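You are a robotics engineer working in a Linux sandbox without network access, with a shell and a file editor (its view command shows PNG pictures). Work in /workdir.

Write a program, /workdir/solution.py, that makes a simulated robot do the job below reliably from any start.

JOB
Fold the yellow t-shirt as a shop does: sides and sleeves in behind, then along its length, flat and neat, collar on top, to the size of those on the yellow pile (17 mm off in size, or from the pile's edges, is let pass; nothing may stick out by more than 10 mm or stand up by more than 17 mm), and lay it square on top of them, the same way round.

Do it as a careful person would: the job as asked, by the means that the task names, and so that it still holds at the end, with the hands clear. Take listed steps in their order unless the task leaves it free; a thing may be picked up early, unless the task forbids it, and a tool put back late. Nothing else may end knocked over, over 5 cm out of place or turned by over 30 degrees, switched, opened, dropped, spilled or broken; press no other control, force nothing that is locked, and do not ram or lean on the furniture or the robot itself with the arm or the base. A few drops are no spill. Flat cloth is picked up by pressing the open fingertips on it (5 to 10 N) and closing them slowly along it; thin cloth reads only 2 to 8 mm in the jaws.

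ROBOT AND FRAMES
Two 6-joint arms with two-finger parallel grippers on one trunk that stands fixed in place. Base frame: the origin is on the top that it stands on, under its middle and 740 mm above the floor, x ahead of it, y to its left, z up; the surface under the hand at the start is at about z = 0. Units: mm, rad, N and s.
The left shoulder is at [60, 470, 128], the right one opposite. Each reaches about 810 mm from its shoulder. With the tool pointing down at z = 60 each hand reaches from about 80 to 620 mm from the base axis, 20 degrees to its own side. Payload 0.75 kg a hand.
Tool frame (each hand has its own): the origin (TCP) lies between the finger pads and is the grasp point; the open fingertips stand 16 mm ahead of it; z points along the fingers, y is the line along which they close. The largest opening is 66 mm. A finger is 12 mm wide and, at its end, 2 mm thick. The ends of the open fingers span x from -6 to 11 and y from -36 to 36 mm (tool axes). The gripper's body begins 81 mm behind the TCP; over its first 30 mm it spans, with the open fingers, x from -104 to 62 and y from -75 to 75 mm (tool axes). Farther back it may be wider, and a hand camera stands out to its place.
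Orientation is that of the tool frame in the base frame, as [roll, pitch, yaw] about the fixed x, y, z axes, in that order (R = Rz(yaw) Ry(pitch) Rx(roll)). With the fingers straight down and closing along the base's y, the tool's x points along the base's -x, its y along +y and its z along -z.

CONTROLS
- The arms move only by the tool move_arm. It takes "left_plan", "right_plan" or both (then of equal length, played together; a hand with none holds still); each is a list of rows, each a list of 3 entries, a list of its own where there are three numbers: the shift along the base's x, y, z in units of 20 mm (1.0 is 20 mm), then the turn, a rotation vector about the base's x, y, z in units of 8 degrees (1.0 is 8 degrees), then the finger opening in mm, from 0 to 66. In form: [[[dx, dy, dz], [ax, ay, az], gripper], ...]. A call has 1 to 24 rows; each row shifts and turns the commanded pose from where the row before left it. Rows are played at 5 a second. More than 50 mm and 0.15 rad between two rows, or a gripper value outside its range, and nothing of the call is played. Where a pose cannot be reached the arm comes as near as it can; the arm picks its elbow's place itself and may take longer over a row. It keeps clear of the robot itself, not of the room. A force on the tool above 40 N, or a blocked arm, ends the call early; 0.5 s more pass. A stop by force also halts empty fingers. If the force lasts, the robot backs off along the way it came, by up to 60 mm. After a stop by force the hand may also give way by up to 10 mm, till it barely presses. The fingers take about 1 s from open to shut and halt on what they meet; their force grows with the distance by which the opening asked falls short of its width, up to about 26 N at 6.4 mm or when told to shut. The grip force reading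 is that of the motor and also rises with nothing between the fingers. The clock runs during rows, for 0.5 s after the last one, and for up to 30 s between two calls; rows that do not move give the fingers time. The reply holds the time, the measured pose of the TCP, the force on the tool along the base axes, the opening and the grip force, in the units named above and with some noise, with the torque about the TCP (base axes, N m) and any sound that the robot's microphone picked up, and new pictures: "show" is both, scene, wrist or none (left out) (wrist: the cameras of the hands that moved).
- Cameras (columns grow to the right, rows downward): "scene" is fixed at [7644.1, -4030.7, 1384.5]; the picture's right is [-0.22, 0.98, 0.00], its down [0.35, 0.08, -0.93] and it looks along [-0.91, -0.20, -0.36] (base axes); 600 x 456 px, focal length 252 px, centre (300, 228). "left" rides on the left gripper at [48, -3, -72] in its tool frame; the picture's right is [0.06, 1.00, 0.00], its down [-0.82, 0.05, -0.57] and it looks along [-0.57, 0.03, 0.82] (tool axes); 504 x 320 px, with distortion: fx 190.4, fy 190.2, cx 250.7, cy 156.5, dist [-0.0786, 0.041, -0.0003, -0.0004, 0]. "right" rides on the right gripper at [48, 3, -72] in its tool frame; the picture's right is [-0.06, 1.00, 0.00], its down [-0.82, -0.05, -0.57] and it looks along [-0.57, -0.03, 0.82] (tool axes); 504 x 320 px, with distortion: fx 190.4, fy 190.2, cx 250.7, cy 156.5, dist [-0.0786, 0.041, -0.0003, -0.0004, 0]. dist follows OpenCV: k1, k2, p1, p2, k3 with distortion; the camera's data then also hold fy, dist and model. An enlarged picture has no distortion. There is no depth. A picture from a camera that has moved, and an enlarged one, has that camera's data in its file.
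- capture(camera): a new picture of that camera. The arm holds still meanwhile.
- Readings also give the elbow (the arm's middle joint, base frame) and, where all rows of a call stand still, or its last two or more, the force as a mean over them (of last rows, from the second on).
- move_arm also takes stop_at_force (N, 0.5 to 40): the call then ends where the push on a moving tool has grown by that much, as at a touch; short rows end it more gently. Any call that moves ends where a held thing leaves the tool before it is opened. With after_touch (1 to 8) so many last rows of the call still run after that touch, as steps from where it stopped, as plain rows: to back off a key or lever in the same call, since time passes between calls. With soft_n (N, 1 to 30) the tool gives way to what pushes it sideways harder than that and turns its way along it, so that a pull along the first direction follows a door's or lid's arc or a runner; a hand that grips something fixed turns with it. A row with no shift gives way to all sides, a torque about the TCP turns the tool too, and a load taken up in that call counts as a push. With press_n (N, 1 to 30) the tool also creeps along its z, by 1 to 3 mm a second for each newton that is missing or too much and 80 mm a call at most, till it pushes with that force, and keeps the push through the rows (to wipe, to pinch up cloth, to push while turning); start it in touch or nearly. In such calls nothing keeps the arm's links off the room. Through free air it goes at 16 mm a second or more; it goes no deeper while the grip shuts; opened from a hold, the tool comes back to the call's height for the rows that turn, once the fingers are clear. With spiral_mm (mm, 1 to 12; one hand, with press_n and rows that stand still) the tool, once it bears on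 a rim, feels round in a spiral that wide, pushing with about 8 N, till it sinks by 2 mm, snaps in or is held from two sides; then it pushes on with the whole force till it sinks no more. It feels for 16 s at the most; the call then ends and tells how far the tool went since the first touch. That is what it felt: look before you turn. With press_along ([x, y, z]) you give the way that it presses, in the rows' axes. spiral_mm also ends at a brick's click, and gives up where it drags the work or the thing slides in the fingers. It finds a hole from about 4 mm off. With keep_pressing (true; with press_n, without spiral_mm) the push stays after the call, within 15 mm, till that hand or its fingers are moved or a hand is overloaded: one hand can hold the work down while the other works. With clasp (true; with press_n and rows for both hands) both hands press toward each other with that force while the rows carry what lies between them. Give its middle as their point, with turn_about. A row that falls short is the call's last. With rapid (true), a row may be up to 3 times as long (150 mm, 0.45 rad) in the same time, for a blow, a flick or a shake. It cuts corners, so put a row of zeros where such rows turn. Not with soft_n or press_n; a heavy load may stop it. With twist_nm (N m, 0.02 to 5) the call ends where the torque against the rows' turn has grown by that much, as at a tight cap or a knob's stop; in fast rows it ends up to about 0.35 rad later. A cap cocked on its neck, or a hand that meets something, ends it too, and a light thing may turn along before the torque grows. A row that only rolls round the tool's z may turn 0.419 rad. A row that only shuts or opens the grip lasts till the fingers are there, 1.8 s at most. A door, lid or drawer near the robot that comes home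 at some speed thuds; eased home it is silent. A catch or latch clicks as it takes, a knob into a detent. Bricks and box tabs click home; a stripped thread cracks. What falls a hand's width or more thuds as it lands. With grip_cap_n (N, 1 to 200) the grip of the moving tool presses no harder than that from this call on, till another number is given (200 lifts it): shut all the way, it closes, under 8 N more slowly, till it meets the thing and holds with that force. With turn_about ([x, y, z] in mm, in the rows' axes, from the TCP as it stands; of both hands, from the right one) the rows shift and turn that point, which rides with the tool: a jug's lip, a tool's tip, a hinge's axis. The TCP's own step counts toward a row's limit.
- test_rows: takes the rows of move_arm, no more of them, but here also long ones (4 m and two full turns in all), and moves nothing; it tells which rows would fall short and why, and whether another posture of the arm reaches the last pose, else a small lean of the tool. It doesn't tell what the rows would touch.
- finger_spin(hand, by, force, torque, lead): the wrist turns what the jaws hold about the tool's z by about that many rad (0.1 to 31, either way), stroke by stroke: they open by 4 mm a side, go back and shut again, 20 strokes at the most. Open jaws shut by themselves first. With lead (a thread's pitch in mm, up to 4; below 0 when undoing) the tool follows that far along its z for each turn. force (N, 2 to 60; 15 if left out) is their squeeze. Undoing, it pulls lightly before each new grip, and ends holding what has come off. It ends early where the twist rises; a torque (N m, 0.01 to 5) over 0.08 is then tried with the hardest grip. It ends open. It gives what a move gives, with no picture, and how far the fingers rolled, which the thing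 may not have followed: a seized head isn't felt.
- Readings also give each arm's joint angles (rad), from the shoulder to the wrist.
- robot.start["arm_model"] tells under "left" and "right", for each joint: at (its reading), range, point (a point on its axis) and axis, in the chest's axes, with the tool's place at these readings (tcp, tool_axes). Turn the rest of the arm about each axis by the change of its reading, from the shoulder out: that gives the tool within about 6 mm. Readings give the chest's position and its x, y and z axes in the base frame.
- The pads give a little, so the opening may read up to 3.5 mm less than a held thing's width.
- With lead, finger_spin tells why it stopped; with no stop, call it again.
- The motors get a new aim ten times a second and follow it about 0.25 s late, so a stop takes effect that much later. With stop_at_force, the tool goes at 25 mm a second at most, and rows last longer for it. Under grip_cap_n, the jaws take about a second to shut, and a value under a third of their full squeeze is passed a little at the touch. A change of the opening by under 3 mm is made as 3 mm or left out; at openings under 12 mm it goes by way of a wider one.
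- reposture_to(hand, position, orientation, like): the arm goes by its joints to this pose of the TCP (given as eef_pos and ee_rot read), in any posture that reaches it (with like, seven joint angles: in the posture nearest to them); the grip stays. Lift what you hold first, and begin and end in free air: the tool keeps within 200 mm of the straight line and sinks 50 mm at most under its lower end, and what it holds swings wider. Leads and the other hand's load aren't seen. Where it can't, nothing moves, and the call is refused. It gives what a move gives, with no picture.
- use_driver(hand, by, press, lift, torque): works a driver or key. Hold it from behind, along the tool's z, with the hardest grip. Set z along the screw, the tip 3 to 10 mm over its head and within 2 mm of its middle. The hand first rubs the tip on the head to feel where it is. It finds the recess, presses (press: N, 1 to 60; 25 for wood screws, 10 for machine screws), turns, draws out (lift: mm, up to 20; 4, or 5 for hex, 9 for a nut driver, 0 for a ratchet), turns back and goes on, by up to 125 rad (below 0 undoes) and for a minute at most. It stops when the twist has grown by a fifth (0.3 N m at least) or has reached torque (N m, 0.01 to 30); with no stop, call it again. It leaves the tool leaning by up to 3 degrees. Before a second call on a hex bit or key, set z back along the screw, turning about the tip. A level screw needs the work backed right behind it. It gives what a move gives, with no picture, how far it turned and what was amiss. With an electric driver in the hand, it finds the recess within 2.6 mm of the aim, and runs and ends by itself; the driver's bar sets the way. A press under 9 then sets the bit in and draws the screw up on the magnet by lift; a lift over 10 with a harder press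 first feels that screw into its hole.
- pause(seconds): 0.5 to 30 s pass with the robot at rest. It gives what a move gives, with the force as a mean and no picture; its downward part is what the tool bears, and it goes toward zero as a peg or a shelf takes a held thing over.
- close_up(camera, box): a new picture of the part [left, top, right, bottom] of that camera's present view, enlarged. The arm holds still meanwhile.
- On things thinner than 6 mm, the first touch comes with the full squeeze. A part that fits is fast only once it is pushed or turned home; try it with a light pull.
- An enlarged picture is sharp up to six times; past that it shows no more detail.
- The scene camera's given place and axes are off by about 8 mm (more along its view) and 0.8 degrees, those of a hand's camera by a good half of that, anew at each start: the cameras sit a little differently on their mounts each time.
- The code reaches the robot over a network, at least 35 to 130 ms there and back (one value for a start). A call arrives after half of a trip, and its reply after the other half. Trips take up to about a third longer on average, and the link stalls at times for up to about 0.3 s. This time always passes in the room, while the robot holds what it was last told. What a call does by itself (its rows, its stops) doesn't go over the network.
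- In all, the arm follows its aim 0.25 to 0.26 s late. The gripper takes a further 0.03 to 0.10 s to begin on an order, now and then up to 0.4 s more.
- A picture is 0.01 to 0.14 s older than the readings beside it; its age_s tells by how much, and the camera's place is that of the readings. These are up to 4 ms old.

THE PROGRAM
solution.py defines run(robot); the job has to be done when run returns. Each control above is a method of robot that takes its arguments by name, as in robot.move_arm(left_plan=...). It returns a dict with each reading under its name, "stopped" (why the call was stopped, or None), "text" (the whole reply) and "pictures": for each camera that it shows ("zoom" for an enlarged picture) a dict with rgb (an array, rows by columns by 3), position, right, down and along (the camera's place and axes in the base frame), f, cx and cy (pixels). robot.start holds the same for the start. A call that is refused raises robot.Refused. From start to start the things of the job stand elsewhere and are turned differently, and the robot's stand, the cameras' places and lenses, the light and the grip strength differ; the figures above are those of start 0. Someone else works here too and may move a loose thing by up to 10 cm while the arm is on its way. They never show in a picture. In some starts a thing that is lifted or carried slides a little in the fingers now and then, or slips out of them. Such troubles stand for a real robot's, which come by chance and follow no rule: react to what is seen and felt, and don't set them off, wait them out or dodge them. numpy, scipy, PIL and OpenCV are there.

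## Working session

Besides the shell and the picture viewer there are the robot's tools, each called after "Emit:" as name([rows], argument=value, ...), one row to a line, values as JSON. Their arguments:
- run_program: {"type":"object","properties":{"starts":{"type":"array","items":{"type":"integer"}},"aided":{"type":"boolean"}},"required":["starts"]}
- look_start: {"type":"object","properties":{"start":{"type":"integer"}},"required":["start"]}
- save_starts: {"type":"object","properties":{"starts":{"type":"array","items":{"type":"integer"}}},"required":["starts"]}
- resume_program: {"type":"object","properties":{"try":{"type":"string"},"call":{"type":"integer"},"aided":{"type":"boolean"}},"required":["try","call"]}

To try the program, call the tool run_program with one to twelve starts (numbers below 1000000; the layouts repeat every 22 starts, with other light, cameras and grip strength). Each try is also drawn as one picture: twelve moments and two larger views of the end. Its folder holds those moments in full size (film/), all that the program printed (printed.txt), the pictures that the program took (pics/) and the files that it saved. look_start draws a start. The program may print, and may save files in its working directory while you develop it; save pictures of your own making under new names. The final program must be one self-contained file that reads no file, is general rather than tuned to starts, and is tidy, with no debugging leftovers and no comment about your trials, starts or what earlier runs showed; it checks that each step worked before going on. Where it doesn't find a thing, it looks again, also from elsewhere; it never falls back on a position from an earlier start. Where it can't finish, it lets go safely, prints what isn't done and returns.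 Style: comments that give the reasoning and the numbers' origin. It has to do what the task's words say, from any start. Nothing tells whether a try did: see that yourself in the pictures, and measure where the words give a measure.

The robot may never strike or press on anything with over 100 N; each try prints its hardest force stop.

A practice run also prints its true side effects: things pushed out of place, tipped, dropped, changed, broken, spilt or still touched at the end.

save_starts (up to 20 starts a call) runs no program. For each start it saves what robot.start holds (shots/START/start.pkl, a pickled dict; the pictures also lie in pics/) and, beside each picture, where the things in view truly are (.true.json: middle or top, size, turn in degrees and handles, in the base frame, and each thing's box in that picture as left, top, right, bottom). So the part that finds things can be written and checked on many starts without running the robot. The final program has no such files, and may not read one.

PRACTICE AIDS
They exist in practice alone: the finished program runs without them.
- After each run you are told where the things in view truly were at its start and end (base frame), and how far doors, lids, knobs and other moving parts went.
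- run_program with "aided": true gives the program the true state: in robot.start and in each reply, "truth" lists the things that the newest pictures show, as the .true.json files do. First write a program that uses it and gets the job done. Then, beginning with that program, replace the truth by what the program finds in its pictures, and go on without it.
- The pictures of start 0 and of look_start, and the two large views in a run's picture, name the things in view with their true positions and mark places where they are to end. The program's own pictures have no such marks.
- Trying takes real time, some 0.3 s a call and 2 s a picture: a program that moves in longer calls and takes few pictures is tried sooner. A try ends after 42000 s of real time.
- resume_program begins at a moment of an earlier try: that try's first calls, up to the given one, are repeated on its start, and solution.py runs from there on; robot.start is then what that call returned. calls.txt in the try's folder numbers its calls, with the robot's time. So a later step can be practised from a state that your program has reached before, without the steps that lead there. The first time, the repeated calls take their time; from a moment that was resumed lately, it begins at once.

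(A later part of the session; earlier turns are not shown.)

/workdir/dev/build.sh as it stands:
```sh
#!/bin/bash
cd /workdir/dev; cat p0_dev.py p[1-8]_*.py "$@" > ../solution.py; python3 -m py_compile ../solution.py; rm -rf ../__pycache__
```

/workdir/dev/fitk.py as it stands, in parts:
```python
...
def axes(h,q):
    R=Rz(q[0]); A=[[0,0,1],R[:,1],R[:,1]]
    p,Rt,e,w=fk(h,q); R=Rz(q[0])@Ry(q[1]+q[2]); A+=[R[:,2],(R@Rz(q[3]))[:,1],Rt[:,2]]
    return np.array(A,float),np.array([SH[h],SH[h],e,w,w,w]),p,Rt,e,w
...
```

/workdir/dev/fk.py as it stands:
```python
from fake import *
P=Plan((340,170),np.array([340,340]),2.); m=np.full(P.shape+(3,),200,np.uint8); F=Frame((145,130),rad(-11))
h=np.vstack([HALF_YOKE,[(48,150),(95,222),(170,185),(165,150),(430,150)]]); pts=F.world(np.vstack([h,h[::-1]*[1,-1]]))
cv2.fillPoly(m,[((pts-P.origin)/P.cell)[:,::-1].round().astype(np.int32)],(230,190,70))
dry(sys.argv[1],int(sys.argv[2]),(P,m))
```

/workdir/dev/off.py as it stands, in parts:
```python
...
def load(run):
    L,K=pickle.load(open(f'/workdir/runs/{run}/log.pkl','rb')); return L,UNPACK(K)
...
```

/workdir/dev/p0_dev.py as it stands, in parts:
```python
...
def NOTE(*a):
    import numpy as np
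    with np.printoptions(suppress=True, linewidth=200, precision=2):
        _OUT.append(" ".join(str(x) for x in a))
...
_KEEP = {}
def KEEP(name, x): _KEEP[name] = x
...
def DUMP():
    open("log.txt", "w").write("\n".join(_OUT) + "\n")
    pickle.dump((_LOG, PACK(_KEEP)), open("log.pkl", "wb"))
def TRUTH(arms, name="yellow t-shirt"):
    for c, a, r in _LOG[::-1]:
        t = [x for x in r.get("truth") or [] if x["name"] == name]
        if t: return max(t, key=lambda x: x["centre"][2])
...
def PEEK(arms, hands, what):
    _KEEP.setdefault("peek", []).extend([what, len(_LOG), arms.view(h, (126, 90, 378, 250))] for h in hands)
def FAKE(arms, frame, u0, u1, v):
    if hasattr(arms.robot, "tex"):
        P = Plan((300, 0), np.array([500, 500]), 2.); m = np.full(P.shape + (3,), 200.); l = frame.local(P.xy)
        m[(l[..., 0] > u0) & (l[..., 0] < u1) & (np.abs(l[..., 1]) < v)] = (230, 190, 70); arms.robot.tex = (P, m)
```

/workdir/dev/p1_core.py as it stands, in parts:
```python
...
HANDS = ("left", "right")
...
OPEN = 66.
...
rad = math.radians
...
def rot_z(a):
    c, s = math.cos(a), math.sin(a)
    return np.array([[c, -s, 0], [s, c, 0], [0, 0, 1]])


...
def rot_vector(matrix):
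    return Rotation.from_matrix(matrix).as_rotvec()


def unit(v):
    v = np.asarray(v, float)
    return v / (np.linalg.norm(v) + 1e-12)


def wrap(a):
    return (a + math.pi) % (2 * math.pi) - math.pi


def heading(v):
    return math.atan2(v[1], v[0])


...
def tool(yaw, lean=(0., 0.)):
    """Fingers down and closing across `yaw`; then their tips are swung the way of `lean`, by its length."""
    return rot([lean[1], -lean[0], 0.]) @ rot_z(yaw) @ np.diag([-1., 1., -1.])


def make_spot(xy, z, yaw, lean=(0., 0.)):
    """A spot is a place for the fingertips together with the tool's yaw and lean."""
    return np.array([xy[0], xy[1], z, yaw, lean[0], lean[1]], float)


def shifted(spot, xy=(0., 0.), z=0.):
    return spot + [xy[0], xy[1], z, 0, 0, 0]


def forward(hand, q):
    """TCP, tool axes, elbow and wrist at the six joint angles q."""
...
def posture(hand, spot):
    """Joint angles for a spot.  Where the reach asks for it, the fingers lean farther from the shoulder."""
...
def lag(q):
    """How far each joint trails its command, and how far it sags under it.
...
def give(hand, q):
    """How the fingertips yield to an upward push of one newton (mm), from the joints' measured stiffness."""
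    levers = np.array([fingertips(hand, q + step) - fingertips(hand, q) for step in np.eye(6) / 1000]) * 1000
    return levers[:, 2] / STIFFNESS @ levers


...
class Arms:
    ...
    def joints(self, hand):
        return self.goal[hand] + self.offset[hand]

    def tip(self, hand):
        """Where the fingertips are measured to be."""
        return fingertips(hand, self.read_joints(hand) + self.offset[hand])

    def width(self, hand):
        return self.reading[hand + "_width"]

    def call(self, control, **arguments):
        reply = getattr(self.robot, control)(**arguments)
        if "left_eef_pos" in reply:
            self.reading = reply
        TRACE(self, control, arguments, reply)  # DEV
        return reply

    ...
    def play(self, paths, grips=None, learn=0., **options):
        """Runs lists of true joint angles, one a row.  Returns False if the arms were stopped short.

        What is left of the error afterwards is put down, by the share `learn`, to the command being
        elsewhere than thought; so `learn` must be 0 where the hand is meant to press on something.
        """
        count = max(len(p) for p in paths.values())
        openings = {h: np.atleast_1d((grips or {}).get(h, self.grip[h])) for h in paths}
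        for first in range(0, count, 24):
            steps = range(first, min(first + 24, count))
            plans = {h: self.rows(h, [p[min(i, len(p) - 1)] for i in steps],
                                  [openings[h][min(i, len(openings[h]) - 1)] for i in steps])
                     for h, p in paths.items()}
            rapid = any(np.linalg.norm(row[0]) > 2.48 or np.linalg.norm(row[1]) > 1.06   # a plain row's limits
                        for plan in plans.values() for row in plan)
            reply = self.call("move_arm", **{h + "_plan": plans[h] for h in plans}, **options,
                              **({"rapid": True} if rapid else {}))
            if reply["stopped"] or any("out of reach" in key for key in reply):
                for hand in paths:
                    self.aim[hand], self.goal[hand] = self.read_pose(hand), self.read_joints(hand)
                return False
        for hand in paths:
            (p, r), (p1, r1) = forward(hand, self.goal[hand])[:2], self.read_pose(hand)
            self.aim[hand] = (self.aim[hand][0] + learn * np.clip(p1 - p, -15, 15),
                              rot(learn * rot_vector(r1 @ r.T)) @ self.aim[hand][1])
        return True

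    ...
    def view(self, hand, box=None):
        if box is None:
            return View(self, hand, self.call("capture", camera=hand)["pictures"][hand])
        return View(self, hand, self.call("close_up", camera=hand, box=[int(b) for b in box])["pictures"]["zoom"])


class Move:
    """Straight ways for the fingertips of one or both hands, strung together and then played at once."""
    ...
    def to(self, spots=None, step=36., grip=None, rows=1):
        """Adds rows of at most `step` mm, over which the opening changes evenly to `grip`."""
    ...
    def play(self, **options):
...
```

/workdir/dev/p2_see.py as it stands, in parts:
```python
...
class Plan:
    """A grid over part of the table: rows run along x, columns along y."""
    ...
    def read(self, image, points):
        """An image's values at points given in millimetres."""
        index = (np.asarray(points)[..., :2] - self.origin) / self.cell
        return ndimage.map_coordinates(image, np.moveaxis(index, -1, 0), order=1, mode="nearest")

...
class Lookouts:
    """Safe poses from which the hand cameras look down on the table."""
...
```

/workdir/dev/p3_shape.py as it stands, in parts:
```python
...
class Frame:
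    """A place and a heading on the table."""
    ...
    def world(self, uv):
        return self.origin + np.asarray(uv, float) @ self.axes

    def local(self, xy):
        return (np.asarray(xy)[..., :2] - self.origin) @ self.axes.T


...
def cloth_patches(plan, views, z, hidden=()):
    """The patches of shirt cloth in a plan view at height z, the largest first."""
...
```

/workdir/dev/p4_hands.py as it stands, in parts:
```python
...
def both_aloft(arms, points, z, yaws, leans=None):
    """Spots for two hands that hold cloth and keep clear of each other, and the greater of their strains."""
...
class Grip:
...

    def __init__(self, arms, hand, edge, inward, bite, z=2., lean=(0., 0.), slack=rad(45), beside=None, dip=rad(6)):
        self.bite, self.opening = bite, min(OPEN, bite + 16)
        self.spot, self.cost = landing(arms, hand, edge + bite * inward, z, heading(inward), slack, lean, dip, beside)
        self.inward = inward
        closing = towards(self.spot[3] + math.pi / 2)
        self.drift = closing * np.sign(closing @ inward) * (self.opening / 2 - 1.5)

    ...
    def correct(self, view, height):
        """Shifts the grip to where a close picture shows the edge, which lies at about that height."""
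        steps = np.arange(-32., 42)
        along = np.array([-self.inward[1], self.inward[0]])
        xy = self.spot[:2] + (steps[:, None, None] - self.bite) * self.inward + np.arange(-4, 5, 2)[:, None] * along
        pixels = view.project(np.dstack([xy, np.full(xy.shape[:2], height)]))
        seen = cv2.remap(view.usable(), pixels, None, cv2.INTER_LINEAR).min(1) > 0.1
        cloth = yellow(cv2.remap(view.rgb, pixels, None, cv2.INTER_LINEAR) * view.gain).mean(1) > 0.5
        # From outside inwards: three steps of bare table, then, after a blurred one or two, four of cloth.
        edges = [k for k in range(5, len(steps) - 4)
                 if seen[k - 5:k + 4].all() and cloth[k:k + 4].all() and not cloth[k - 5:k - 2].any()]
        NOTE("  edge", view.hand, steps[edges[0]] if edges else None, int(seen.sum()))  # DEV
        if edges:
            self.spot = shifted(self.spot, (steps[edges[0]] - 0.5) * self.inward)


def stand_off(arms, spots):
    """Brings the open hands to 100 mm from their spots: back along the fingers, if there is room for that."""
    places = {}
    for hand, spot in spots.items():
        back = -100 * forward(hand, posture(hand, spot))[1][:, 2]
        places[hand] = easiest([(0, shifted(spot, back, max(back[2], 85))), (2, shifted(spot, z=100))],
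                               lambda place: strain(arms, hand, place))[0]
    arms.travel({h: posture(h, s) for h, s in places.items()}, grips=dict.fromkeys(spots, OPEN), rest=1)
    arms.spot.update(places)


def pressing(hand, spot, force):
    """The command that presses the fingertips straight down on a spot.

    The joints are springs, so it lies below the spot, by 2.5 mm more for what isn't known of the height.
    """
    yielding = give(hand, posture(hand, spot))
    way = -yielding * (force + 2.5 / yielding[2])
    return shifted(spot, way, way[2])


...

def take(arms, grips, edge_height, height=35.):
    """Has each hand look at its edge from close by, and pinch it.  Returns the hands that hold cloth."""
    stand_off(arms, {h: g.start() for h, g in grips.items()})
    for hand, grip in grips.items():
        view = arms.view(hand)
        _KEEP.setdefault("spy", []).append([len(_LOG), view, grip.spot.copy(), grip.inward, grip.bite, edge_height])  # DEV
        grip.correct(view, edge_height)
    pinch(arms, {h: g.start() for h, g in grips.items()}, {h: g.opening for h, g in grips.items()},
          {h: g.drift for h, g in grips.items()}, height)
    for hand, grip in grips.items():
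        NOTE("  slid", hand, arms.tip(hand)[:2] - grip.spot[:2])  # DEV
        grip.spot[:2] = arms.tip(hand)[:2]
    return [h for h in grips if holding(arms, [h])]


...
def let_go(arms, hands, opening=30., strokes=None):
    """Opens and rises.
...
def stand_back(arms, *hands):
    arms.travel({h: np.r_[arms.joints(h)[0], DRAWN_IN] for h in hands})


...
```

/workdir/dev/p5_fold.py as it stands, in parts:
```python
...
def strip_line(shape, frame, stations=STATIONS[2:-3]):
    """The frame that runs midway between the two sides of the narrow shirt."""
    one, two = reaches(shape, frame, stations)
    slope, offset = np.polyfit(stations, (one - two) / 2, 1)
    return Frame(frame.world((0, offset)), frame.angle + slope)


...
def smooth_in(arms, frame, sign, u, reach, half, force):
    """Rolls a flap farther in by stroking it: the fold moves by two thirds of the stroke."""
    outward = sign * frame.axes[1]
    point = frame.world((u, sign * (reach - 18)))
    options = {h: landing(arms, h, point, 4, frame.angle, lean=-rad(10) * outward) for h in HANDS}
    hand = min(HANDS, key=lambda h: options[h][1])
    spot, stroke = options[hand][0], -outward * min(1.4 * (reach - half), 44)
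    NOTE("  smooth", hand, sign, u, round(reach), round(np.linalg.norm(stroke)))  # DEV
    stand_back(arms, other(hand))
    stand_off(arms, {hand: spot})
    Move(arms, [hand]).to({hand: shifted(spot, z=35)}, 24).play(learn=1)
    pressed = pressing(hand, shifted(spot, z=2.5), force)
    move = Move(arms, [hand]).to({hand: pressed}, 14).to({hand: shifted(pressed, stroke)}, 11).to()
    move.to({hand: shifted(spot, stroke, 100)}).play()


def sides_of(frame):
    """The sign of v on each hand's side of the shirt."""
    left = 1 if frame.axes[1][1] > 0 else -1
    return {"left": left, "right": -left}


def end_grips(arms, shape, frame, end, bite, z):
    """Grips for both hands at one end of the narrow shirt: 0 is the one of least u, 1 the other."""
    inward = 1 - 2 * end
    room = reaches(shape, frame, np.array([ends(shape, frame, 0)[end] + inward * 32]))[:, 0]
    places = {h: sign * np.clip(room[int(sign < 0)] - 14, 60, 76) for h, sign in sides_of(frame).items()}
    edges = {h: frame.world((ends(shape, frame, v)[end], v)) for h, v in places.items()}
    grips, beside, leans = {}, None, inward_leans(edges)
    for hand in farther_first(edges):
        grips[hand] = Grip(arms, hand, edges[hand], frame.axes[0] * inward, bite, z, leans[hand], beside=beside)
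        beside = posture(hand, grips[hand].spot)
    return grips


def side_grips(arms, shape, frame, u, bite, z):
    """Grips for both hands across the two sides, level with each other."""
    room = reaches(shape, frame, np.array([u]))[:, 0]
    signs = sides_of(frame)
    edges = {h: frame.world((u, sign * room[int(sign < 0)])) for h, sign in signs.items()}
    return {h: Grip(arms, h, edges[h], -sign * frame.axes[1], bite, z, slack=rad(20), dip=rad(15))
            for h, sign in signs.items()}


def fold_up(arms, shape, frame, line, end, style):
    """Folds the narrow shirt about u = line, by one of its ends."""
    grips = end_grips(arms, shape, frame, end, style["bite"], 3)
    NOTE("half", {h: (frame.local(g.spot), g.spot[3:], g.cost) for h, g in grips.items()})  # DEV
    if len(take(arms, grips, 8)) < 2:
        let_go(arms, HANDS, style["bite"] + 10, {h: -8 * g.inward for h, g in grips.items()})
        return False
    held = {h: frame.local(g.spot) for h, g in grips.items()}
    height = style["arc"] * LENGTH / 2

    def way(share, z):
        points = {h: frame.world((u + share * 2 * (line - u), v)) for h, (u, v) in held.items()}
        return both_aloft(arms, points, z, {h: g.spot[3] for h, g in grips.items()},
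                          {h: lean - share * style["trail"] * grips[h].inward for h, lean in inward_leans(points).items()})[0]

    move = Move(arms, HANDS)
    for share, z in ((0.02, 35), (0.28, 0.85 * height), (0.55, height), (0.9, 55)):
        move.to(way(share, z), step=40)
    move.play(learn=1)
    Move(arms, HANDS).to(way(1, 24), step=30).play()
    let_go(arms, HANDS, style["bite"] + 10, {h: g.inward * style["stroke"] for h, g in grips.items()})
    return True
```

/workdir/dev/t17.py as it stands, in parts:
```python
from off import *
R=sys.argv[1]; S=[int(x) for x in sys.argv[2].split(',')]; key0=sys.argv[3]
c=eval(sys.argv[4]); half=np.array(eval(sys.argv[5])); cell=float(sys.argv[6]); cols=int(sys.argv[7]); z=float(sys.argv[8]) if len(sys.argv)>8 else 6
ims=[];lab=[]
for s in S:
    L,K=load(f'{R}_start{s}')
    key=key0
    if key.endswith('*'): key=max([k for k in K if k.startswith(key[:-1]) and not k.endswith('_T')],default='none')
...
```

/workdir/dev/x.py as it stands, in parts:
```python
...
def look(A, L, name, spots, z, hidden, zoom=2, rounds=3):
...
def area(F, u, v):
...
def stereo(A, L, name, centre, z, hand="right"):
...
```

```bash
cd /workdir/dev; python3 - <<'E'
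s=open('p1_core.py').read()
old=s[s.index("        count = max(len(p) for p in paths.values())\n        openings"):s.index("            rapid = any(")]
new='''        count = max(len(p) for p in paths.values())
        rows, parts = {}, np.ones(count)
        for hand, path in paths.items():
            q = np.array([self.joints(hand), *path])
            rows[hand] = self.rows(hand, path, np.broadcast_to((grips or {}).get(hand, self.grip[hand]), count))
            # A row is cut up if it is too long, or if it raises a stretched arm so fast that this reads as a push.
            parts = np.max([parts, -np.diff(q[:, 1]) / np.where(q[:-1, 2] < 1, 0.12, 0.5),
                            [max(np.linalg.norm(r[0]) / 7.2, np.linalg.norm(r[1]) / 3.1) for r in rows[hand]]], axis=0)
        rows = {h: [[[x / n for x in shift], [x / n for x in turn], opening]
                    for (shift, turn, opening), n in zip(plan, map(math.ceil, parts)) for _ in range(n)]
                for h, plan in rows.items()}
        for first in range(0, int(np.ceil(parts).sum()), 24):
            plans = {h: plan[first:first + 24] for h, plan in rows.items()}
'''
s=s.replace(old,new)
open('p1_core.py','w').write(s)
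s=open('p4_hands.py').read()
old=s[s.index("def pressing("):s.index("def take(")]
new='''def pressing(hand, spot, force, opening=0., beyond=1.5):
    """The command that presses the lowest corner of the fingertips straight down at a spot.

    The joints are springs, so it lies below the spot and off to one side, and `beyond` that by some
    millimetres for what isn't known of the height.
    """
    q = posture(hand, spot)
    x, y = forward(hand, q)[1][2, :2]
    corner = max(6 * x, -11 * x) + abs(y) * opening / 2     # a finger's end spans -6 to 11 mm along the tool's x
    yielding = give(hand, q)
    way = -yielding * (force + beyond / yielding[2])
    return shifted(spot, way, way[2] + corner)


def pinch(arms, spots, openings, drifts=None, height=35., force=8.):
    """Presses the fingertips on the cloth and shuts them slowly, while the hands drift sideways.

    A halt over the spot takes out what the joints' friction has left of error.
    """
    Move(arms, spots).to({h: shifted(s, z=height) for h, s in spots.items()}, 20, openings, 5).play(learn=1)
    PEEK(arms, spots, "hover")  # DEV
    near = {h: pressing(h, s, 0, arms.grip[h], -2) for h, s in spots.items()}
    pressed = {h: pressing(h, s, force, arms.grip[h]) for h, s in spots.items()}
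    shut = {h: pressing(h, shifted(s, (drifts or {}).get(h, (0, 0))), force) for h, s in spots.items()}
    rows = math.ceil(max(arms.grip[h] for h in spots) / 7)
    if not Move(arms, spots).to(near, step=14).to(pressed).to().to(shut, grip=0, rows=rows).play():
        # Cloth that buckles between the fingers can pass for a lost hold, which ends the call.
        Move(arms, spots).to(grip=0).play()
    NOTE("pinched", {h: (arms.tip(h).round(1).tolist(), arms.width(h)) for h in spots})  # DEV


'''
s=s.replace(old,new).replace("bite, z=2., lean","bite, z=0., lean")
open('p4_hands.py','w').write(s)
E
cat > res.py <<'E'
from off import *
print("STATES = {")
for run in sys.argv[1:]:
    L,K=load(run); V={v.hand:v for k in K if isinstance(K[k],list) for v in K[k] if isinstance(v,View)}
    print("   ",run.split('start')[1],":",{h:(V[h].offset.round(6).tolist(),V[h].mount.round(6).tolist(),V[h].gain.astype(float).round(3).tolist(),round(float(np.degrees(rot_vector(V[h].seat[1]))[0]),3)) for h in HANDS},",")
print('''}
def RESTORE(A, start):
    for h in HANDS:
        A.offset[h][:], A.mount[h][:], A.gain[h][:] = STATES[start][h][:3]
        A.grip[h] = 66. if A.width(h) > 60 else 0. if A.width(h) < 12 else A.width(h)
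        r = forward(h, A.joints(h))[1]; lean = unit(r[:2, 2]) * math.acos(max(-1., min(1., -r[2, 2]))); tip = A.tip(h)
        A.spot[h] = make_spot(tip, tip[2], heading((tool(0, lean).T @ r)[:2, 0] * [1, -1]), lean)
''')
E
python3 res.py 018_start{13,35,79,101,123,145,167,189,211,233,255} > states.py; head -c 700 states.py; python3 t17.py 018 13,101,123,255 'smooth*' 360,90 250,150 0.8 4 7; echo
```

```text
STATES = {
    13 : {'left': ([-0.004705, 0.001437, 0.002118, -0.003203, -0.020946, 0.032873], [0.00126, -0.011811, 0.001042, -0.000618, -0.001011, 0.003469], [1.053, 1.02, 1.031], -28.195), 'right': ([-0.025233, -0.00374, 0.002798, 0.058665, 0.014697, 0.018503], [0.000553, 0.007274, 0.000407, -0.001444, 0.000573, -0.003312], [0.976, 1.042, 1.081], -26.893)} ,
    35 : {'left': ([-0.002574, -0.001701, 0.00357, -0.002526, -0.020619, 0.033642], [-0.001631, -0.00115, 0.000511, 0.003033, 0.00245, 0.000152], [1.17, 1.183, 1.19], -28.267), 'right': ([-0.0242, -0.003589, 0.00196, 0.0558, 0.014836, 0.013246], [-0.00744, 0.004579, 0.000452, -0.002873, -0.001109, 0.004811], [1.342, 1.307, 1.282], -26.
```

View /tmp/a.png

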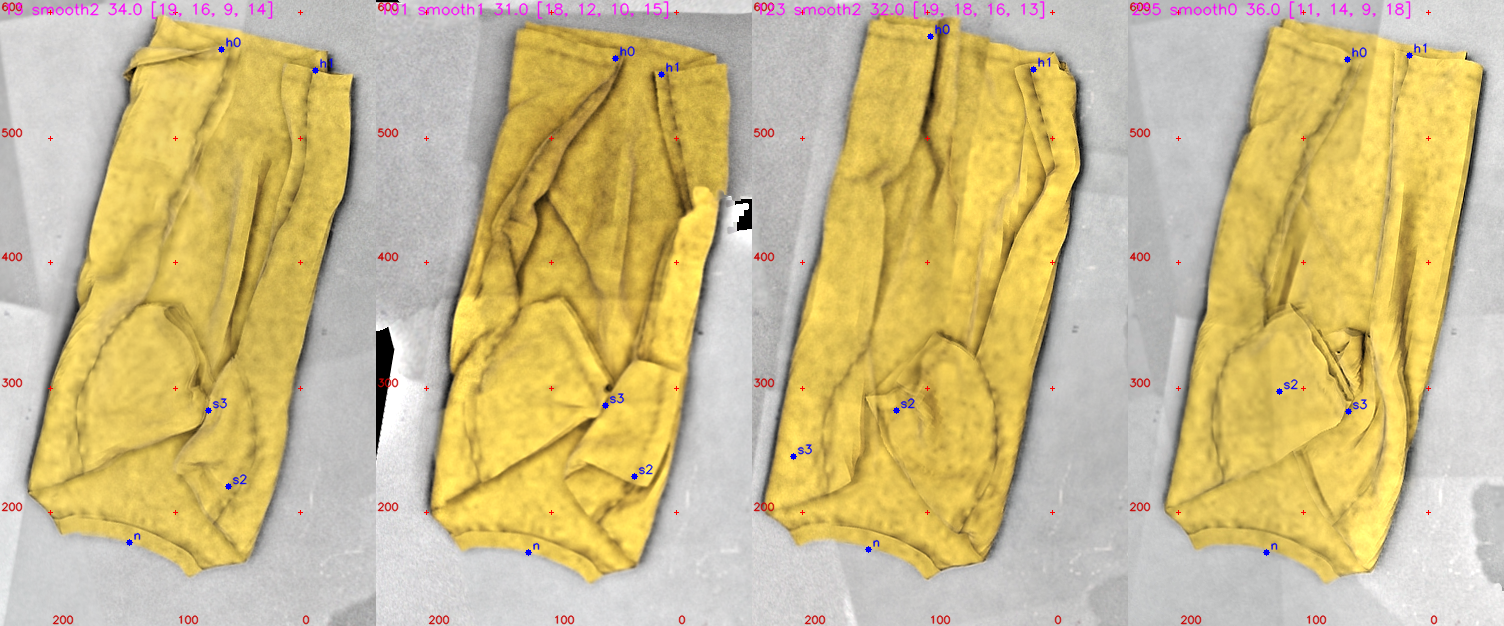

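```bash
cd /workdir/dev; cat > e12.py <<'E'
def setup(robot, start):
    A = Arms(robot); RESTORE(A, start); L = Lookouts(A)
    pile = Frame((229, -265), rad(-28))
    box = [np.array([[*pile.world((a * 125, b * 105)), z] for a in (-1, 1) for b in (-1, 1) for z in (0, 66)])]
    A.skyline = lambda p: np.where((np.abs(pile.local(p)) < (125, 105)).all(1), 70, np.where(p[:, 0] > 700, 280, 6))
    return A, L, pile, box
def final(A, L, pile, name):
    stereo(A, L, name, pile.origin, 80)
    try:
        S = cloth_patches(Plan(pile.origin, np.array([200, 200]), 1.5), _KEEP[name], 75)[0]; uv = pile.local(S.points); NOTE("on pile", np.percentile(uv, [.2, 99.8], axis=0).T.ravel())
    except IndexError: pass
    t = TRUTH(A); NOTE(name, "top", t["top_z"], "local", pile.local(np.array(t["corners"])).round().tolist(), "own", pile.local(np.array(t["own_corners"])).round().tolist(), "neck", pile.local(np.array(t["neck"])), "centre", pile.local(np.array(t["centre"])))
def carry(A, L, pile, S, F, back_from_tip, bite, dip, inlean, pitch):
    uv = F.local(S.points); lo, hi = np.percentile(uv, [.1, 99.9], axis=0); NOTE("packet", lo, hi, hi - lo)
    G = side_grips(A, S, F, hi[0] - back_from_tip, bite, dip)
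    NOTE("carry", {h: (F.local(g.spot), g.spot[3:], g.cost) for h, g in G.items()})
    take(A, G, 12, 50)
    held = {h: F.local(g.spot) for h, g in G.items()}
    mid = np.array([(lo[0] + hi[0]) / 2, 0])
    goal = {h: pile.world(p - mid) for h, p in held.items()}
    hang = abs(np.mean([p[0] for p in held.values()]) - lo[0]) + 8
    draw = pile.axes[0]; turn = wrap(pile.angle - F.angle); back = -F.axes[0]
    m = Move(A, HANDS)
    def go(points, z, share, step=42, up=1., inw=1.):
        leans = {h: rot_z(share * turn)[:2, :2] @ (g.spot[4:] + inw * inlean * g.inward + up * pitch * F.axes[0]) for h, g in G.items()}
        spots, c = both_aloft(A, points, z, {h: g.spot[3] + share * turn for h, g in G.items()}, leans); m.to(spots, step)
        NOTE("   way", round(z), round(c, 1), {h: (s, forward(h, posture(h, s))[1][:, 2], posture(h, s)) for h, s in spots.items()})
    for a, z in ((5, 45), (.3 * hang, .78 * hang), (.85 * hang, 62 + hang + 25)):
        go({h: g.spot[:2] + back * a for h, g in G.items()}, z, 0, up=min(z / 150, 1), inw=min(z / 150, 1))
    go({h: p - draw * (hang + 0) for h, p in goal.items()}, 62 + hang + 25, 1, 36)
    if not m.play(learn=.7): return
    KEEP("hang", [A.view("right"), A.view("left")]); t = TRUTH(A); NOTE("hang", t["own_corners"], t["neck"], t["centre"], [A.width(h) for h in HANDS])
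    m = Move(A, HANDS)
    for a, z in ((hang - 8, hang - 10), (.6 * hang, .66 * hang), (20, 50)):
        go({h: p - draw * a for h, p in goal.items()}, 62 + z, 1, 30)
    m.play(learn=1)
    KEEP("low", [A.view("right"), A.view("left")])
    m = Move(A, HANDS)
    go({h: p + draw * 4 for h, p in goal.items()}, 62 + 36, 1, 30); go(goal, 62 + 11, 1, 14, up=.3)
    m.play()
    KEEP("down", [A.view("right"), A.view("left")])
    signs = sides_of(pile)
    let_go(A, HANDS, min(bite + 12, 66), {h: pile.axes[1] * signs[h] * bite * .6 for h in HANDS})
    stand_back(A, *HANDS)
    final(A, L, pile, "pile")
def run(robot):
    try:
        A, L, pile, box = setup(robot, 13)
        F = Frame((158.19, 135.52), rad(-13.6)); FAKE(A, F, 0, 430, 94)
        S = look(A, L, "strip", area(F, (-10, 120), (-110, 110)), 7, box, rounds=1)
        ok = fold_up(A, S, F, 228, 0, dict(bite=26, arc=.6, stroke=20, trail=rad(12)))
        if not ok: return
        FAKE(A, F, 230, 450, 93)
        S = look(A, L, "half", area(F, (215, 465), (-110, 110)), 14, box)
        stereo(A, L, "packet", S.centre, 20, "left")
        F = strip_line(S, F, np.arange(45., 200, 10) + 205); NOTE("F", F.origin, F.angle)
        carry(A, L, pile, S, F, 52, 24, rad(15), rad(15), rad(15))
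    finally:
        DUMP()
E
python3 - <<'E'
s=open('p5_fold.py').read()
s=s.replace("def side_grips(arms, shape, frame, u, bite, z):","def side_grips(arms, shape, frame, u, bite, dip):").replace("bite, z, slack=rad(20), dip=rad(15))","bite, slack=rad(20), dip=dip)").replace('style["bite"], 3)','style["bite"], 0)')
s=s.replace("pressed = pressing(hand, shifted(spot, z=2.5), force)","pressed = pressing(hand, shifted(spot, z=-1), force, beyond=0)")
open('p5_fold.py','w').write(s)
E
cat states.py lib2.py e12.py > x.py; python3 fk.py x.py 13; ./build.sh x.py; grep -v '^#' /tmp/dry/log.txt | cut -c1-330
```

```text
FAKE pole right [142.31  62.38 118.65] call 4
FAKE pole right [142.31  62.38 118.65] call 4
FAKE pole right [140.22  57.67  98.81] call 7
FAKE pole right [138.53  57.92  85.8 ] call 7
FAKE pole right [136.83  58.17  72.78] call 7
FAKE pole right [135.12  58.41  59.77] call 7
FAKE pole right [133.4   58.64  46.75] call 7
FAKE pole right [138.5   59.14  38.15] call 10
FAKE pole right [138.09  59.69  25.25] call 10
FAKE pole right [137.3   52.76  13.84] call 10
FAKE pole right [137.3   52.76  13.84] call 10
FAKE pole right [139.86  51.89  13.26] call 10
FAKE pole right [143.    51.14  12.88] call 10
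FAKE pole right [146.14  50.38  12.5 ] call 10
FAKE pole right [149.28  49.63  12.13] call 10
sim time 52.8
strip open 0.24 top 68.0 centre [195.0, 89.0, 24.0] [[177.0, 113.0, 1.0], [174.0, 88.0, 1.0], [235.0, 52.0, 1.0], [114.0, 73.0, 7.0]] [251.0, 112.0, 10.0] corners [[156.0, 204.0, 27.0], [76.0, 139.0, 12.0], [214.0, -17.0, 11.0], [309.0, 60.0, 1.0]]
half {'right': (array([ 32.03, -76.  ]), array([1.33, 0.22, 0.45]), np.float64(0.02720290649328113)), 'left': (array([37.53, 63.77]), array([-1.81, -0.01, -0.5 ]), np.float64(0.7660109750860755))}
  edge right -6.0 74
  edge left -9.0 74
TIGHT arms 46 pole -4 intrusion 0 joints 0.26
TIGHT arms 43 pole -5 intrusion 0 joints 0.16
pinched {'right': ([168.0, 53.4, 14.9], 4), 'left': ([198.2, 195.9, 0.0], 4)}
  slid right [ 2.91 -2.23]
  slid left [-2.25  4.94]
half open 0.24 top 68.0 centre [195.0, 89.0, 24.0] [[177.0, 113.0, 1.0], [174.0, 88.0, 1.0], [235.0, 52.0, 1.0], [114.0, 73.0, 7.0]] [251.0, 112.0, 10.0] corners [[156.0, 204.0, 27.0], [76.0, 139.0, 12.0], [214.0, -17.0, 11.0], [309.0, 60.0, 1.0]]
F [159.83 142.29] -0.26265656557296946
packet [222.81 -91.43] [441.08  91.52] [218.27 182.95]
carry {'left': (array([389.08,  67.34]), array([-0.26,  0.1 , -0.3 ]), np.float64(0.17774200350539)), 'right': (array([389.08, -68.16]), array([-0.15,  0.21,  0.23]), np.float64(0.5333535145261725))}
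  edge left -1.0 74
  edge right -4.0 74
pinched {'left': ([550.1, 110.4, -8.7], 4), 'right': ([508.9, -30.1, -9.9], 4)}
  slid left [-3.3   2.64]
  slid right [-7.77 -1.2 ]
   way 45 0.0 {'right': (array([504.1 , -28.8 ,  45.  ,  -0.15,   0.31,   0.29]), array([ 0.3 ,  0.28, -0.91]), array([ 0.79,  0.73,  1.07, -0.02,  0.92,  0.94])), 'left': (array([545.32, 111.68,  45.  ,  -0.26,   0.16,  -0.39]), array([ 0.15, -0.38, -0.91]), array([-0.55,  0.7 ,  1.12, -0.3 ,  0.99, -0.16]))}
   way 132 0.0 {'right': (array([460.04, -16.96, 131.62,  -0.15,   0.49,   0.4 ]), array([ 0.46,  0.37, -0.81]), array([ 0.89,  0.46,  1.33, -0.19,  0.74,  1.14])), 'left': (array([501.26, 123.53, 131.62,  -0.26,   0.26,  -0.58]), array([ 0.25, -0.54, -0.8 ]), array([-0.53,  0.36,  1.49, -0.49,  0.81, -0.02]))}
   way 256 0.0 {'right': (array([370.42,   7.14, 255.74,  -0.15,   0.53,   0.42]), array([ 0.49,  0.39, -0.78]), array([ 1.09,  0.29,  1.19, -0.3 ,  1.05,  1.31])), 'left': (array([411.63, 147.63, 255.74,  -0.26,   0.29,  -0.62]), array([ 0.26, -0.57, -0.78]), array([-0.59, -0.02,  1.6 , -0.4 ,  0.99, -0.2 ]))}
   way 256 0.0 {'left': (array([ 160.16, -148.51,  255.74,   -0.49,    0.14,   -0.67]), array([ 0.13, -0.62, -0.78]), array([-1.42,  0.5 ,  0.86,  0.04,  1.1 , -0.94])), 'right': (array([  88.51, -276.19,  255.74,   -0.37,    0.61,    0.29]), array([ 0.57,  0.27, -0.78]), array([ 2.17, -0.65,  2.15, -0.68,  1.73,  2.47]))}
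hang [[177.0, 113.0, 1.0], [174.0, 88.0, 1.0], [235.0, 52.0, 1.0], [114.0, 73.0, 7.0]] [251.0, 112.0, 10.0] [195.0, 89.0, 24.0] [4, 4]
   way 221 0.0 {'left': (array([ 167.22, -152.27,  220.74,   -0.49,    0.14,   -0.67]), array([ 0.13, -0.62, -0.78]), array([-1.41,  0.5 ,  0.98,  0.03,  0.98, -0.93])), 'right': (array([  95.57, -279.94,  220.74,   -0.37,    0.61,    0.29]), array([ 0.57,  0.27, -0.78]), array([ 2.15, -0.68,  2.28, -0.67,  1.63,  2.51]))}
   way 173 0.0 {'left': (array([ 219.75, -180.2 ,  173.37,   -0.49,    0.14,   -0.67]), array([ 0.13, -0.62, -0.78]), array([-1.32,  0.67,  0.84, -0.03,  0.94, -0.82])), 'right': (array([ 148.1 , -307.87,  173.37,   -0.37,    0.61,    0.29]), array([ 0.57,  0.27, -0.78]), array([ 1.89, -0.86,  2.52, -0.68,  1.42,  2.34]))}
   way 112 0.0 {'left': (array([ 291.49, -218.34,  112.  ,   -0.49,    0.14,   -0.67]), array([ 0.16, -0.7 , -0.7 ]), array([-1.22,  0.91,  0.67, -0.13,  0.78, -0.67])), 'right': (array([ 219.84, -346.02,  112.  ,   -0.37,    0.61,    0.29]), array([ 0.57,  0.27, -0.78]), array([ 1.06, -0.99,  2.77, -0.5 ,  0.84,  1.67]))}
   way 98 0.0 {'left': (array([ 312.68, -229.61,   98.  ,   -0.49,    0.14,   -0.67]), array([ 0.18, -0.74, -0.64]), array([-1.19,  0.96,  0.66, -0.18,  0.66, -0.61])), 'right': (array([ 241.03, -357.28,   98.  ,   -0.37,    0.61,    0.29]), array([ 0.57,  0.27, -0.78]), array([ 0.75, -0.94,  2.8 , -0.32,  0.65,  1.32]))}
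   way 73 0.0 {'left': (array([ 309.15, -227.73,   73.  ,   -0.49,   -0.02,   -0.58]), array([ 0.07, -0.76, -0.64]), array([-1.16,  0.99,  0.68, -0.4 ,  0.67, -0.46])), 'right': (array([ 237.5 , -355.4 ,   73.  ,   -0.37,    0.45,    0.37]), array([ 0.42,  0.35, -0.83]), array([ 0.42, -0.83,  2.82,  0.27,  0.6 ,  0.61]))}
pile top 68.0 local [[-285.0, 380.0], [-325.0, 285.0], [-130.0, 212.0], [-82.0, 325.0]] own [[-223.0, 309.0], [-214.0, 286.0], [-144.0, 283.0], [-260.0, 244.0]] neck [-157.57  343.2 ] centre [-196.21  296.6 ]
```

Emit:
resume_program(try="018_start13", call=271, aided=true)

```text
start 13: the program ran to its end; ended at 223 s after 17 calls; force stops 0; side effects: none; picture: runs/019_start13/film.png
truly, at the start (base frame, mm): yellow t-shirt middle [195.0, 89.0, 24.0], its own corners (two of the hem, then the upper outer ends) [[177.0, 113.0, 1.0], [174.0, 88.0, 1.0], [235.0, 52.0, 1.0], [114.0, 73.0, 7.0]], the middle of its top edge [251.0, 112.0, 10.0], 24% lying open; tape roll middle [531.0, -497.0, 24.0], turned -90.0 degrees; folded yellow t-shirt middle [229.0, -265.0, 52.0], turned -118.0 degrees; folded yellow t-shirt middle [225.0, -260.0, 31.0], turned -117.0 degrees; folded yellow t-shirt middle [228.0, -268.0, 10.0], turned -120.0 degrees; forme leaflet middle [552.0, -788.0, 133.0], turned 0.0 degrees; card box middle [761.0, -476.0, 18.0], turned 98.0 degrees
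truly, at the end (base frame, mm): yellow t-shirt middle [347.0, 98.0, 7.0], its own corners (two of the hem, then the upper outer ends) [[554.0, 79.0, 23.0], [544.0, 1.0, 17.0], [205.0, 63.0, 9.0], [263.0, 86.0, 13.0]], the middle of its top edge [153.0, 135.0, 2.0], 58% lying open; folded yellow t-shirt middle [229.0, -265.0, 52.0], turned -118.0 degrees; folded yellow t-shirt middle [225.0, -260.0, 31.0], turned -117.0 degrees; folded yellow t-shirt middle [228.0, -268.0, 10.0], turned -120.0 degrees
```

```bash
cd /workdir/runs; ls -d 019*; cat 019*/log.txt | cut -c1-250
```

```text
019_start13
#1 t=212.2 wall=778 rapid |l n=7 [133.4 235.9 390. ] e=[-6. -6. -0.] w=65.7 Fz=8.2 |r n=7 [237.2 -25.6 322.2] e=[-2. -2. 12.] w=65.9 Fz=15.0
strip open 0.53 top 34.0 centre [365.0, 86.0, 8.0] [[571.0, 63.0, 19.0], [554.0, -12.0, 16.0], [221.0, 58.0, 9.0], [282.0, 74.0, 14.0]] [176.0, 137.0, 2.0] corners [[213.0, 219.0, 6.0], [165.0, 40.0, 13.0], [552.0, -42.0, 12.0], [596.0, 118.0, 2.0]]
half {'right': (array([ 46.19, -76.  ]), array([1.33, 0.18, 0.31]), np.float64(0.02123720886039695)), 'left': (array([51.24, 76.  ]), array([-1.81, -0.01, -0.5 ]), np.float64(0.8875003342045833))}
#8 t=215.2 wall=783 rapid |l n=9 [206.5 251.5  90.1] e=[-2.  2.  2.] w=65.7 Fz=0.8 |r n=9 [156.9  47.6 115.1] e=[-8. -8. 15.] w=65.9 Fz=5.2
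  edge right 2.0 74
  edge left -3.0 74
#11 t=216.9 wall=786  |l n=5 [203.3 202.   37.9] e=[-0. -1.  3.] w=42.1 Fz=1.6 |r n=5 [160.7  47.5  50.3] e=[-5. -8. 15.] w=41.9 Fz=5.9
#14 t=220.2 wall=815  |l n=10 [220.3 196.4   6.7] e=[ 0. -5.  6.] w=0.0 Fz=12.2 |r n=10 [183.4  51.4   2.8] e=[-2.  6.  8.] w=3.2 Fz=14.3
pinched {'right': ([183.4, 51.4, 2.8], 3.2), 'left': ([220.3, 196.4, 6.7], 0.0)}
  slid right [-3.26  0.98]
  slid left [-2.11 -1.74]
#17 t=222.6 wall=836  |l n=8 [196.4 204.5 104.8] e=[ 2. -3. -1.] w=35.8 Fz=-8.9 |r n=8 [158.9  54.1  96.2] e=[-2.  2. -4.] w=36.4 Fz=-8.1
```

```bash
cd /workdir/dev; cat t21.py; python3 t21.py 019 13:0:99
```

```text
from off import *
ims=[];lab=[]
R=sys.argv[1]
for a in sys.argv[2].split(','):
    s,c0,c1=map(int,a.split(':'))
    L,K=load(f'{R}_start{s}')
    for what,c,v in K['peek']:
        if c0<=c<=c1: ims.append(cv2.resize(v.rgb,None,fx=.75,fy=.75,interpolation=cv2.INTER_AREA)); lab.append(f'{s} {what} {c} {v.hand}')
save('/tmp/a.png',tile(ims,4,lab))
```

View /tmp/a.png

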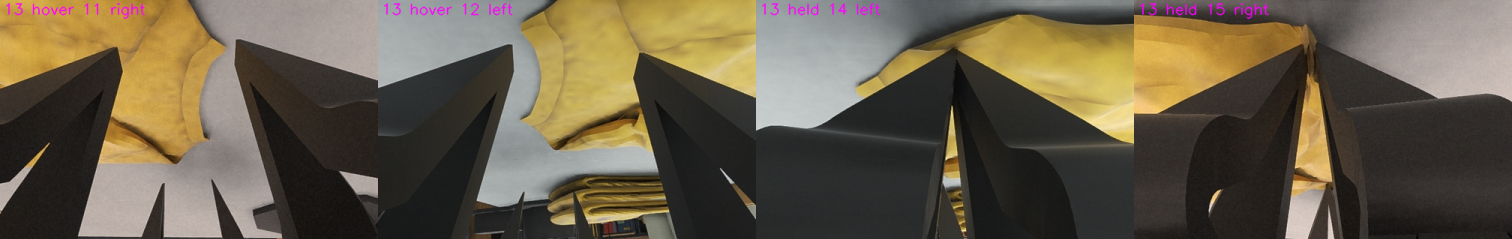

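```bash
cd /workdir/dev; python3 - <<'E'
s=open('p4_hands.py').read()
s=s.replace('''        self.inward = inward
''','''        self.edge, self.inward = edge, inward
        # A leaning finger meets the table with one corner of its end, so that is what has to be aimed.
        flank = forward(hand, posture(hand, self.spot))[1][:, 0]
        self.spot = shifted(self.spot, flank * np.clip(30 * flank[2], -8, 4))
''').replace("xy = self.spot[:2] + (steps[:, None, None] - self.bite) * self.inward","xy = self.edge + steps[:, None, None] * self.inward")
open('p4_hands.py','w').write(s)
s=open('p5_fold.py').read()
s=s.replace("def end_grips(arms, shape, frame, end, bite, z):","def end_grips(arms, shape, frame, end, bite, dip):").replace("bite, z, leans[hand], beside=beside)","bite, 0, leans[hand], beside=beside, dip=dip)").replace('style["bite"], 0)','style["bite"], style["dip"])')
open('p5_fold.py','w').write(s)
s=open('res.py').read()
s=s.replace("        A.spot[h] = make_spot(tip, tip[2], heading((tool(0, lean).T @ r)[:2, 0] * [1, -1]), lean)\n","        A.spot[h] = make_spot(tip, tip[2], heading((tool(0, lean).T @ r)[:2, 0] * [1, -1]), lean)\n        A.aim[h] = forward(h, A.goal[h] - lag(A.goal[h])[1])[:2]\n")
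open('res.py','w').write(s)
s=open('p4_hands.py').read()
s=s.replace("grips=dict.fromkeys(spots, OPEN), rest=1)\n    arms.spot.update(places)","grips=dict.fromkeys(spots, OPEN), rest=1, learn=0.5)\n    arms.spot.update(places)")
open('p4_hands.py','w').write(s)
E
python3 res.py 018_start{13,35,79,101,123,145,167,189,211,233,255} > states.py
sed -i 's/dict(bite=26, arc/dict(bite=26, dip=rad(11), arc/' e12.py; cat states.py lib2.py e12.py > x.py; python3 fk.py x.py 13 | tail -3; ./build.sh x.py; grep -v '^#' /tmp/dry/log.txt | cut -c1-330 | head
```

```text
FAKE pole right [143.13  62.48  14.02] call 10
FAKE pole right [146.27  61.72  13.34] call 10
sim time 51.99999999999999
strip open 0.24 top 68.0 centre [195.0, 89.0, 24.0] [[177.0, 113.0, 1.0], [174.0, 88.0, 1.0], [235.0, 52.0, 1.0], [114.0, 73.0, 7.0]] [251.0, 112.0, 10.0] corners [[156.0, 204.0, 27.0], [76.0, 139.0, 12.0], [214.0, -17.0, 11.0], [309.0, 60.0, 1.0]]
half {'right': (array([ 31.52, -68.48]), array([1.33, 0.27, 0.29]), np.float64(0.2502669298628189)), 'left': (array([37.33, 60.31]), array([ 1.33,  0.06, -0.55]), np.float64(1.3391586177744366))}
  edge right -8.0 74
  edge left -7.0 74
TIGHT arms 49 pole -0 intrusion 0 joints 0.14
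TIGHT arms 47 pole -3 intrusion 0 joints 0.04
pinched {'right': ([166.7, 62.2, 14.6], 4), 'left': ([199.5, 191.8, -2.3], 4)}
  slid right [ 2.26 -1.36]
  slid left [-1.84  4.65]
TIGHT arms 109 pole 353 intrusion 221 joints 0.16
```

Emit:
resume_program(try="018_start13", call=271, aided=true)

```text
start 13: the program ran to its end; ended at 225 s after 19 calls; force stops 1, the hardest at 58 N; side effects: none; picture: runs/020_start13/film.png
truly, at the start (base frame, mm): yellow t-shirt middle [195.0, 89.0, 24.0], its own corners (two of the hem, then the upper outer ends) [[177.0, 113.0, 1.0], [174.0, 88.0, 1.0], [235.0, 52.0, 1.0], [114.0, 73.0, 7.0]], the middle of its top edge [251.0, 112.0, 10.0], 24% lying open; tape roll middle [531.0, -497.0, 24.0], turned -90.0 degrees; folded yellow t-shirt middle [229.0, -265.0, 52.0], turned -118.0 degrees; folded yellow t-shirt middle [225.0, -260.0, 31.0], turned -117.0 degrees; folded yellow t-shirt middle [228.0, -268.0, 10.0], turned -120.0 degrees; forme leaflet middle [552.0, -788.0, 133.0], turned 0.0 degrees; card box middle [761.0, -476.0, 18.0], turned 98.0 degrees
truly, at the end (base frame, mm): yellow t-shirt middle [361.0, 86.0, 8.0], its own corners (two of the hem, then the upper outer ends) [[569.0, 62.0, 20.0], [553.0, -12.0, 17.0], [216.0, 59.0, 8.0], [278.0, 74.0, 14.0]], the middle of its top edge [174.0, 137.0, 2.0], 55% lying open; folded yellow t-shirt middle [229.0, -265.0, 52.0], turned -118.0 degrees; folded yellow t-shirt middle [225.0, -260.0, 31.0], turned -117.0 degrees; folded yellow t-shirt middle [228.0, -268.0, 10.0], turned -120.0 degrees
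```

```bash
cd /workdir/runs; cat 020*/log.txt | cut -c1-250
```

```text
#1 t=212.2 wall=4 rapid |l n=7 [134.6 234.7 383.3] e=[-5. -8. -7.] w=65.7 Fz=7.8 |r n=7 [238.2 -24.3 316.4] e=[-1. -1.  6.] w=65.9 Fz=12.3
strip open 0.53 top 34.0 centre [365.0, 86.0, 8.0] [[571.0, 63.0, 19.0], [554.0, -12.0, 16.0], [221.0, 58.0, 9.0], [282.0, 74.0, 14.0]] [176.0, 137.0, 2.0] corners [[213.0, 219.0, 6.0], [165.0, 40.0, 13.0], [552.0, -42.0, 12.0], [596.0, 118.0, 2.0]]
half {'right': (array([ 45.88, -68.48]), array([1.33, 0.27, 0.29]), np.float64(0.03426180081290182)), 'left': (array([51.48, 68.93]), array([-1.81,  0.07, -0.52]), np.float64(1.1427822256139255))}
#8 t=214.5 wall=8 rapid |l n=6 [195.  243.1  84. ] e=[-3. -2. -2.] w=65.7 Fz=0.0
#9 t=217.3 wall=10 rapid |l n=10 [195.6 244.   82.8] e=[-3. -1. -4.] w=65.7 Fz=1.3 |r n=10 [162.5  59.1 106.3] e=[-4. -4.  6.] w=65.9 Fz=5.9
  edge right 2.0 74
  edge left -4.0 74
#12 t=219.1 wall=13  |l n=5 [201.4 194.3  34.5] e=[ 0. -2. -1.] w=42.1 Fz=2.8 |r n=5 [167.3  57.5  38.9] e=[-1. -5.  4.] w=41.9 Fz=5.2
#15 t=221.2 wall=25  |l n=10 [197.8 197.2   7.4] e=[-19.   3.   7.] w=29.8 Fz=0.1 |r n=10 [164.9  61.4   2.5] e=[-22.   8.   8.] w=20.9 Fz=0.6 STOPPED stopped in row 7 (left hand): the force on the tool passed its limit a
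#16 t=222.5 wall=36  |l n=1 [197.1 195.2   8.4] e=[-1. -2.  1.] w=0.0 Fz=1.2 |r n=1 [165.1  61.1   2.4] e=[ 0. -0. -0.] w=1.5 Fz=4.2
pinched {'right': ([165.1, 61.1, 2.4], 1.5), 'left': ([197.1, 195.2, 8.4], 0.0)}
  slid right [-23.07   3.28]
  slid left [-22.98   3.77]
TIGHT arms 30 pole -6 intrusion 0 joints 0.07
#19 t=224.8 wall=46 rapid |l n=8 [171.3 200.8 111.4] e=[-1. -2. -2.] w=36.4 Fz=-8.4 |r n=8 [138.   70.5 112.2] e=[-2.  2.  3.] w=36.4 Fz=-7.5
```

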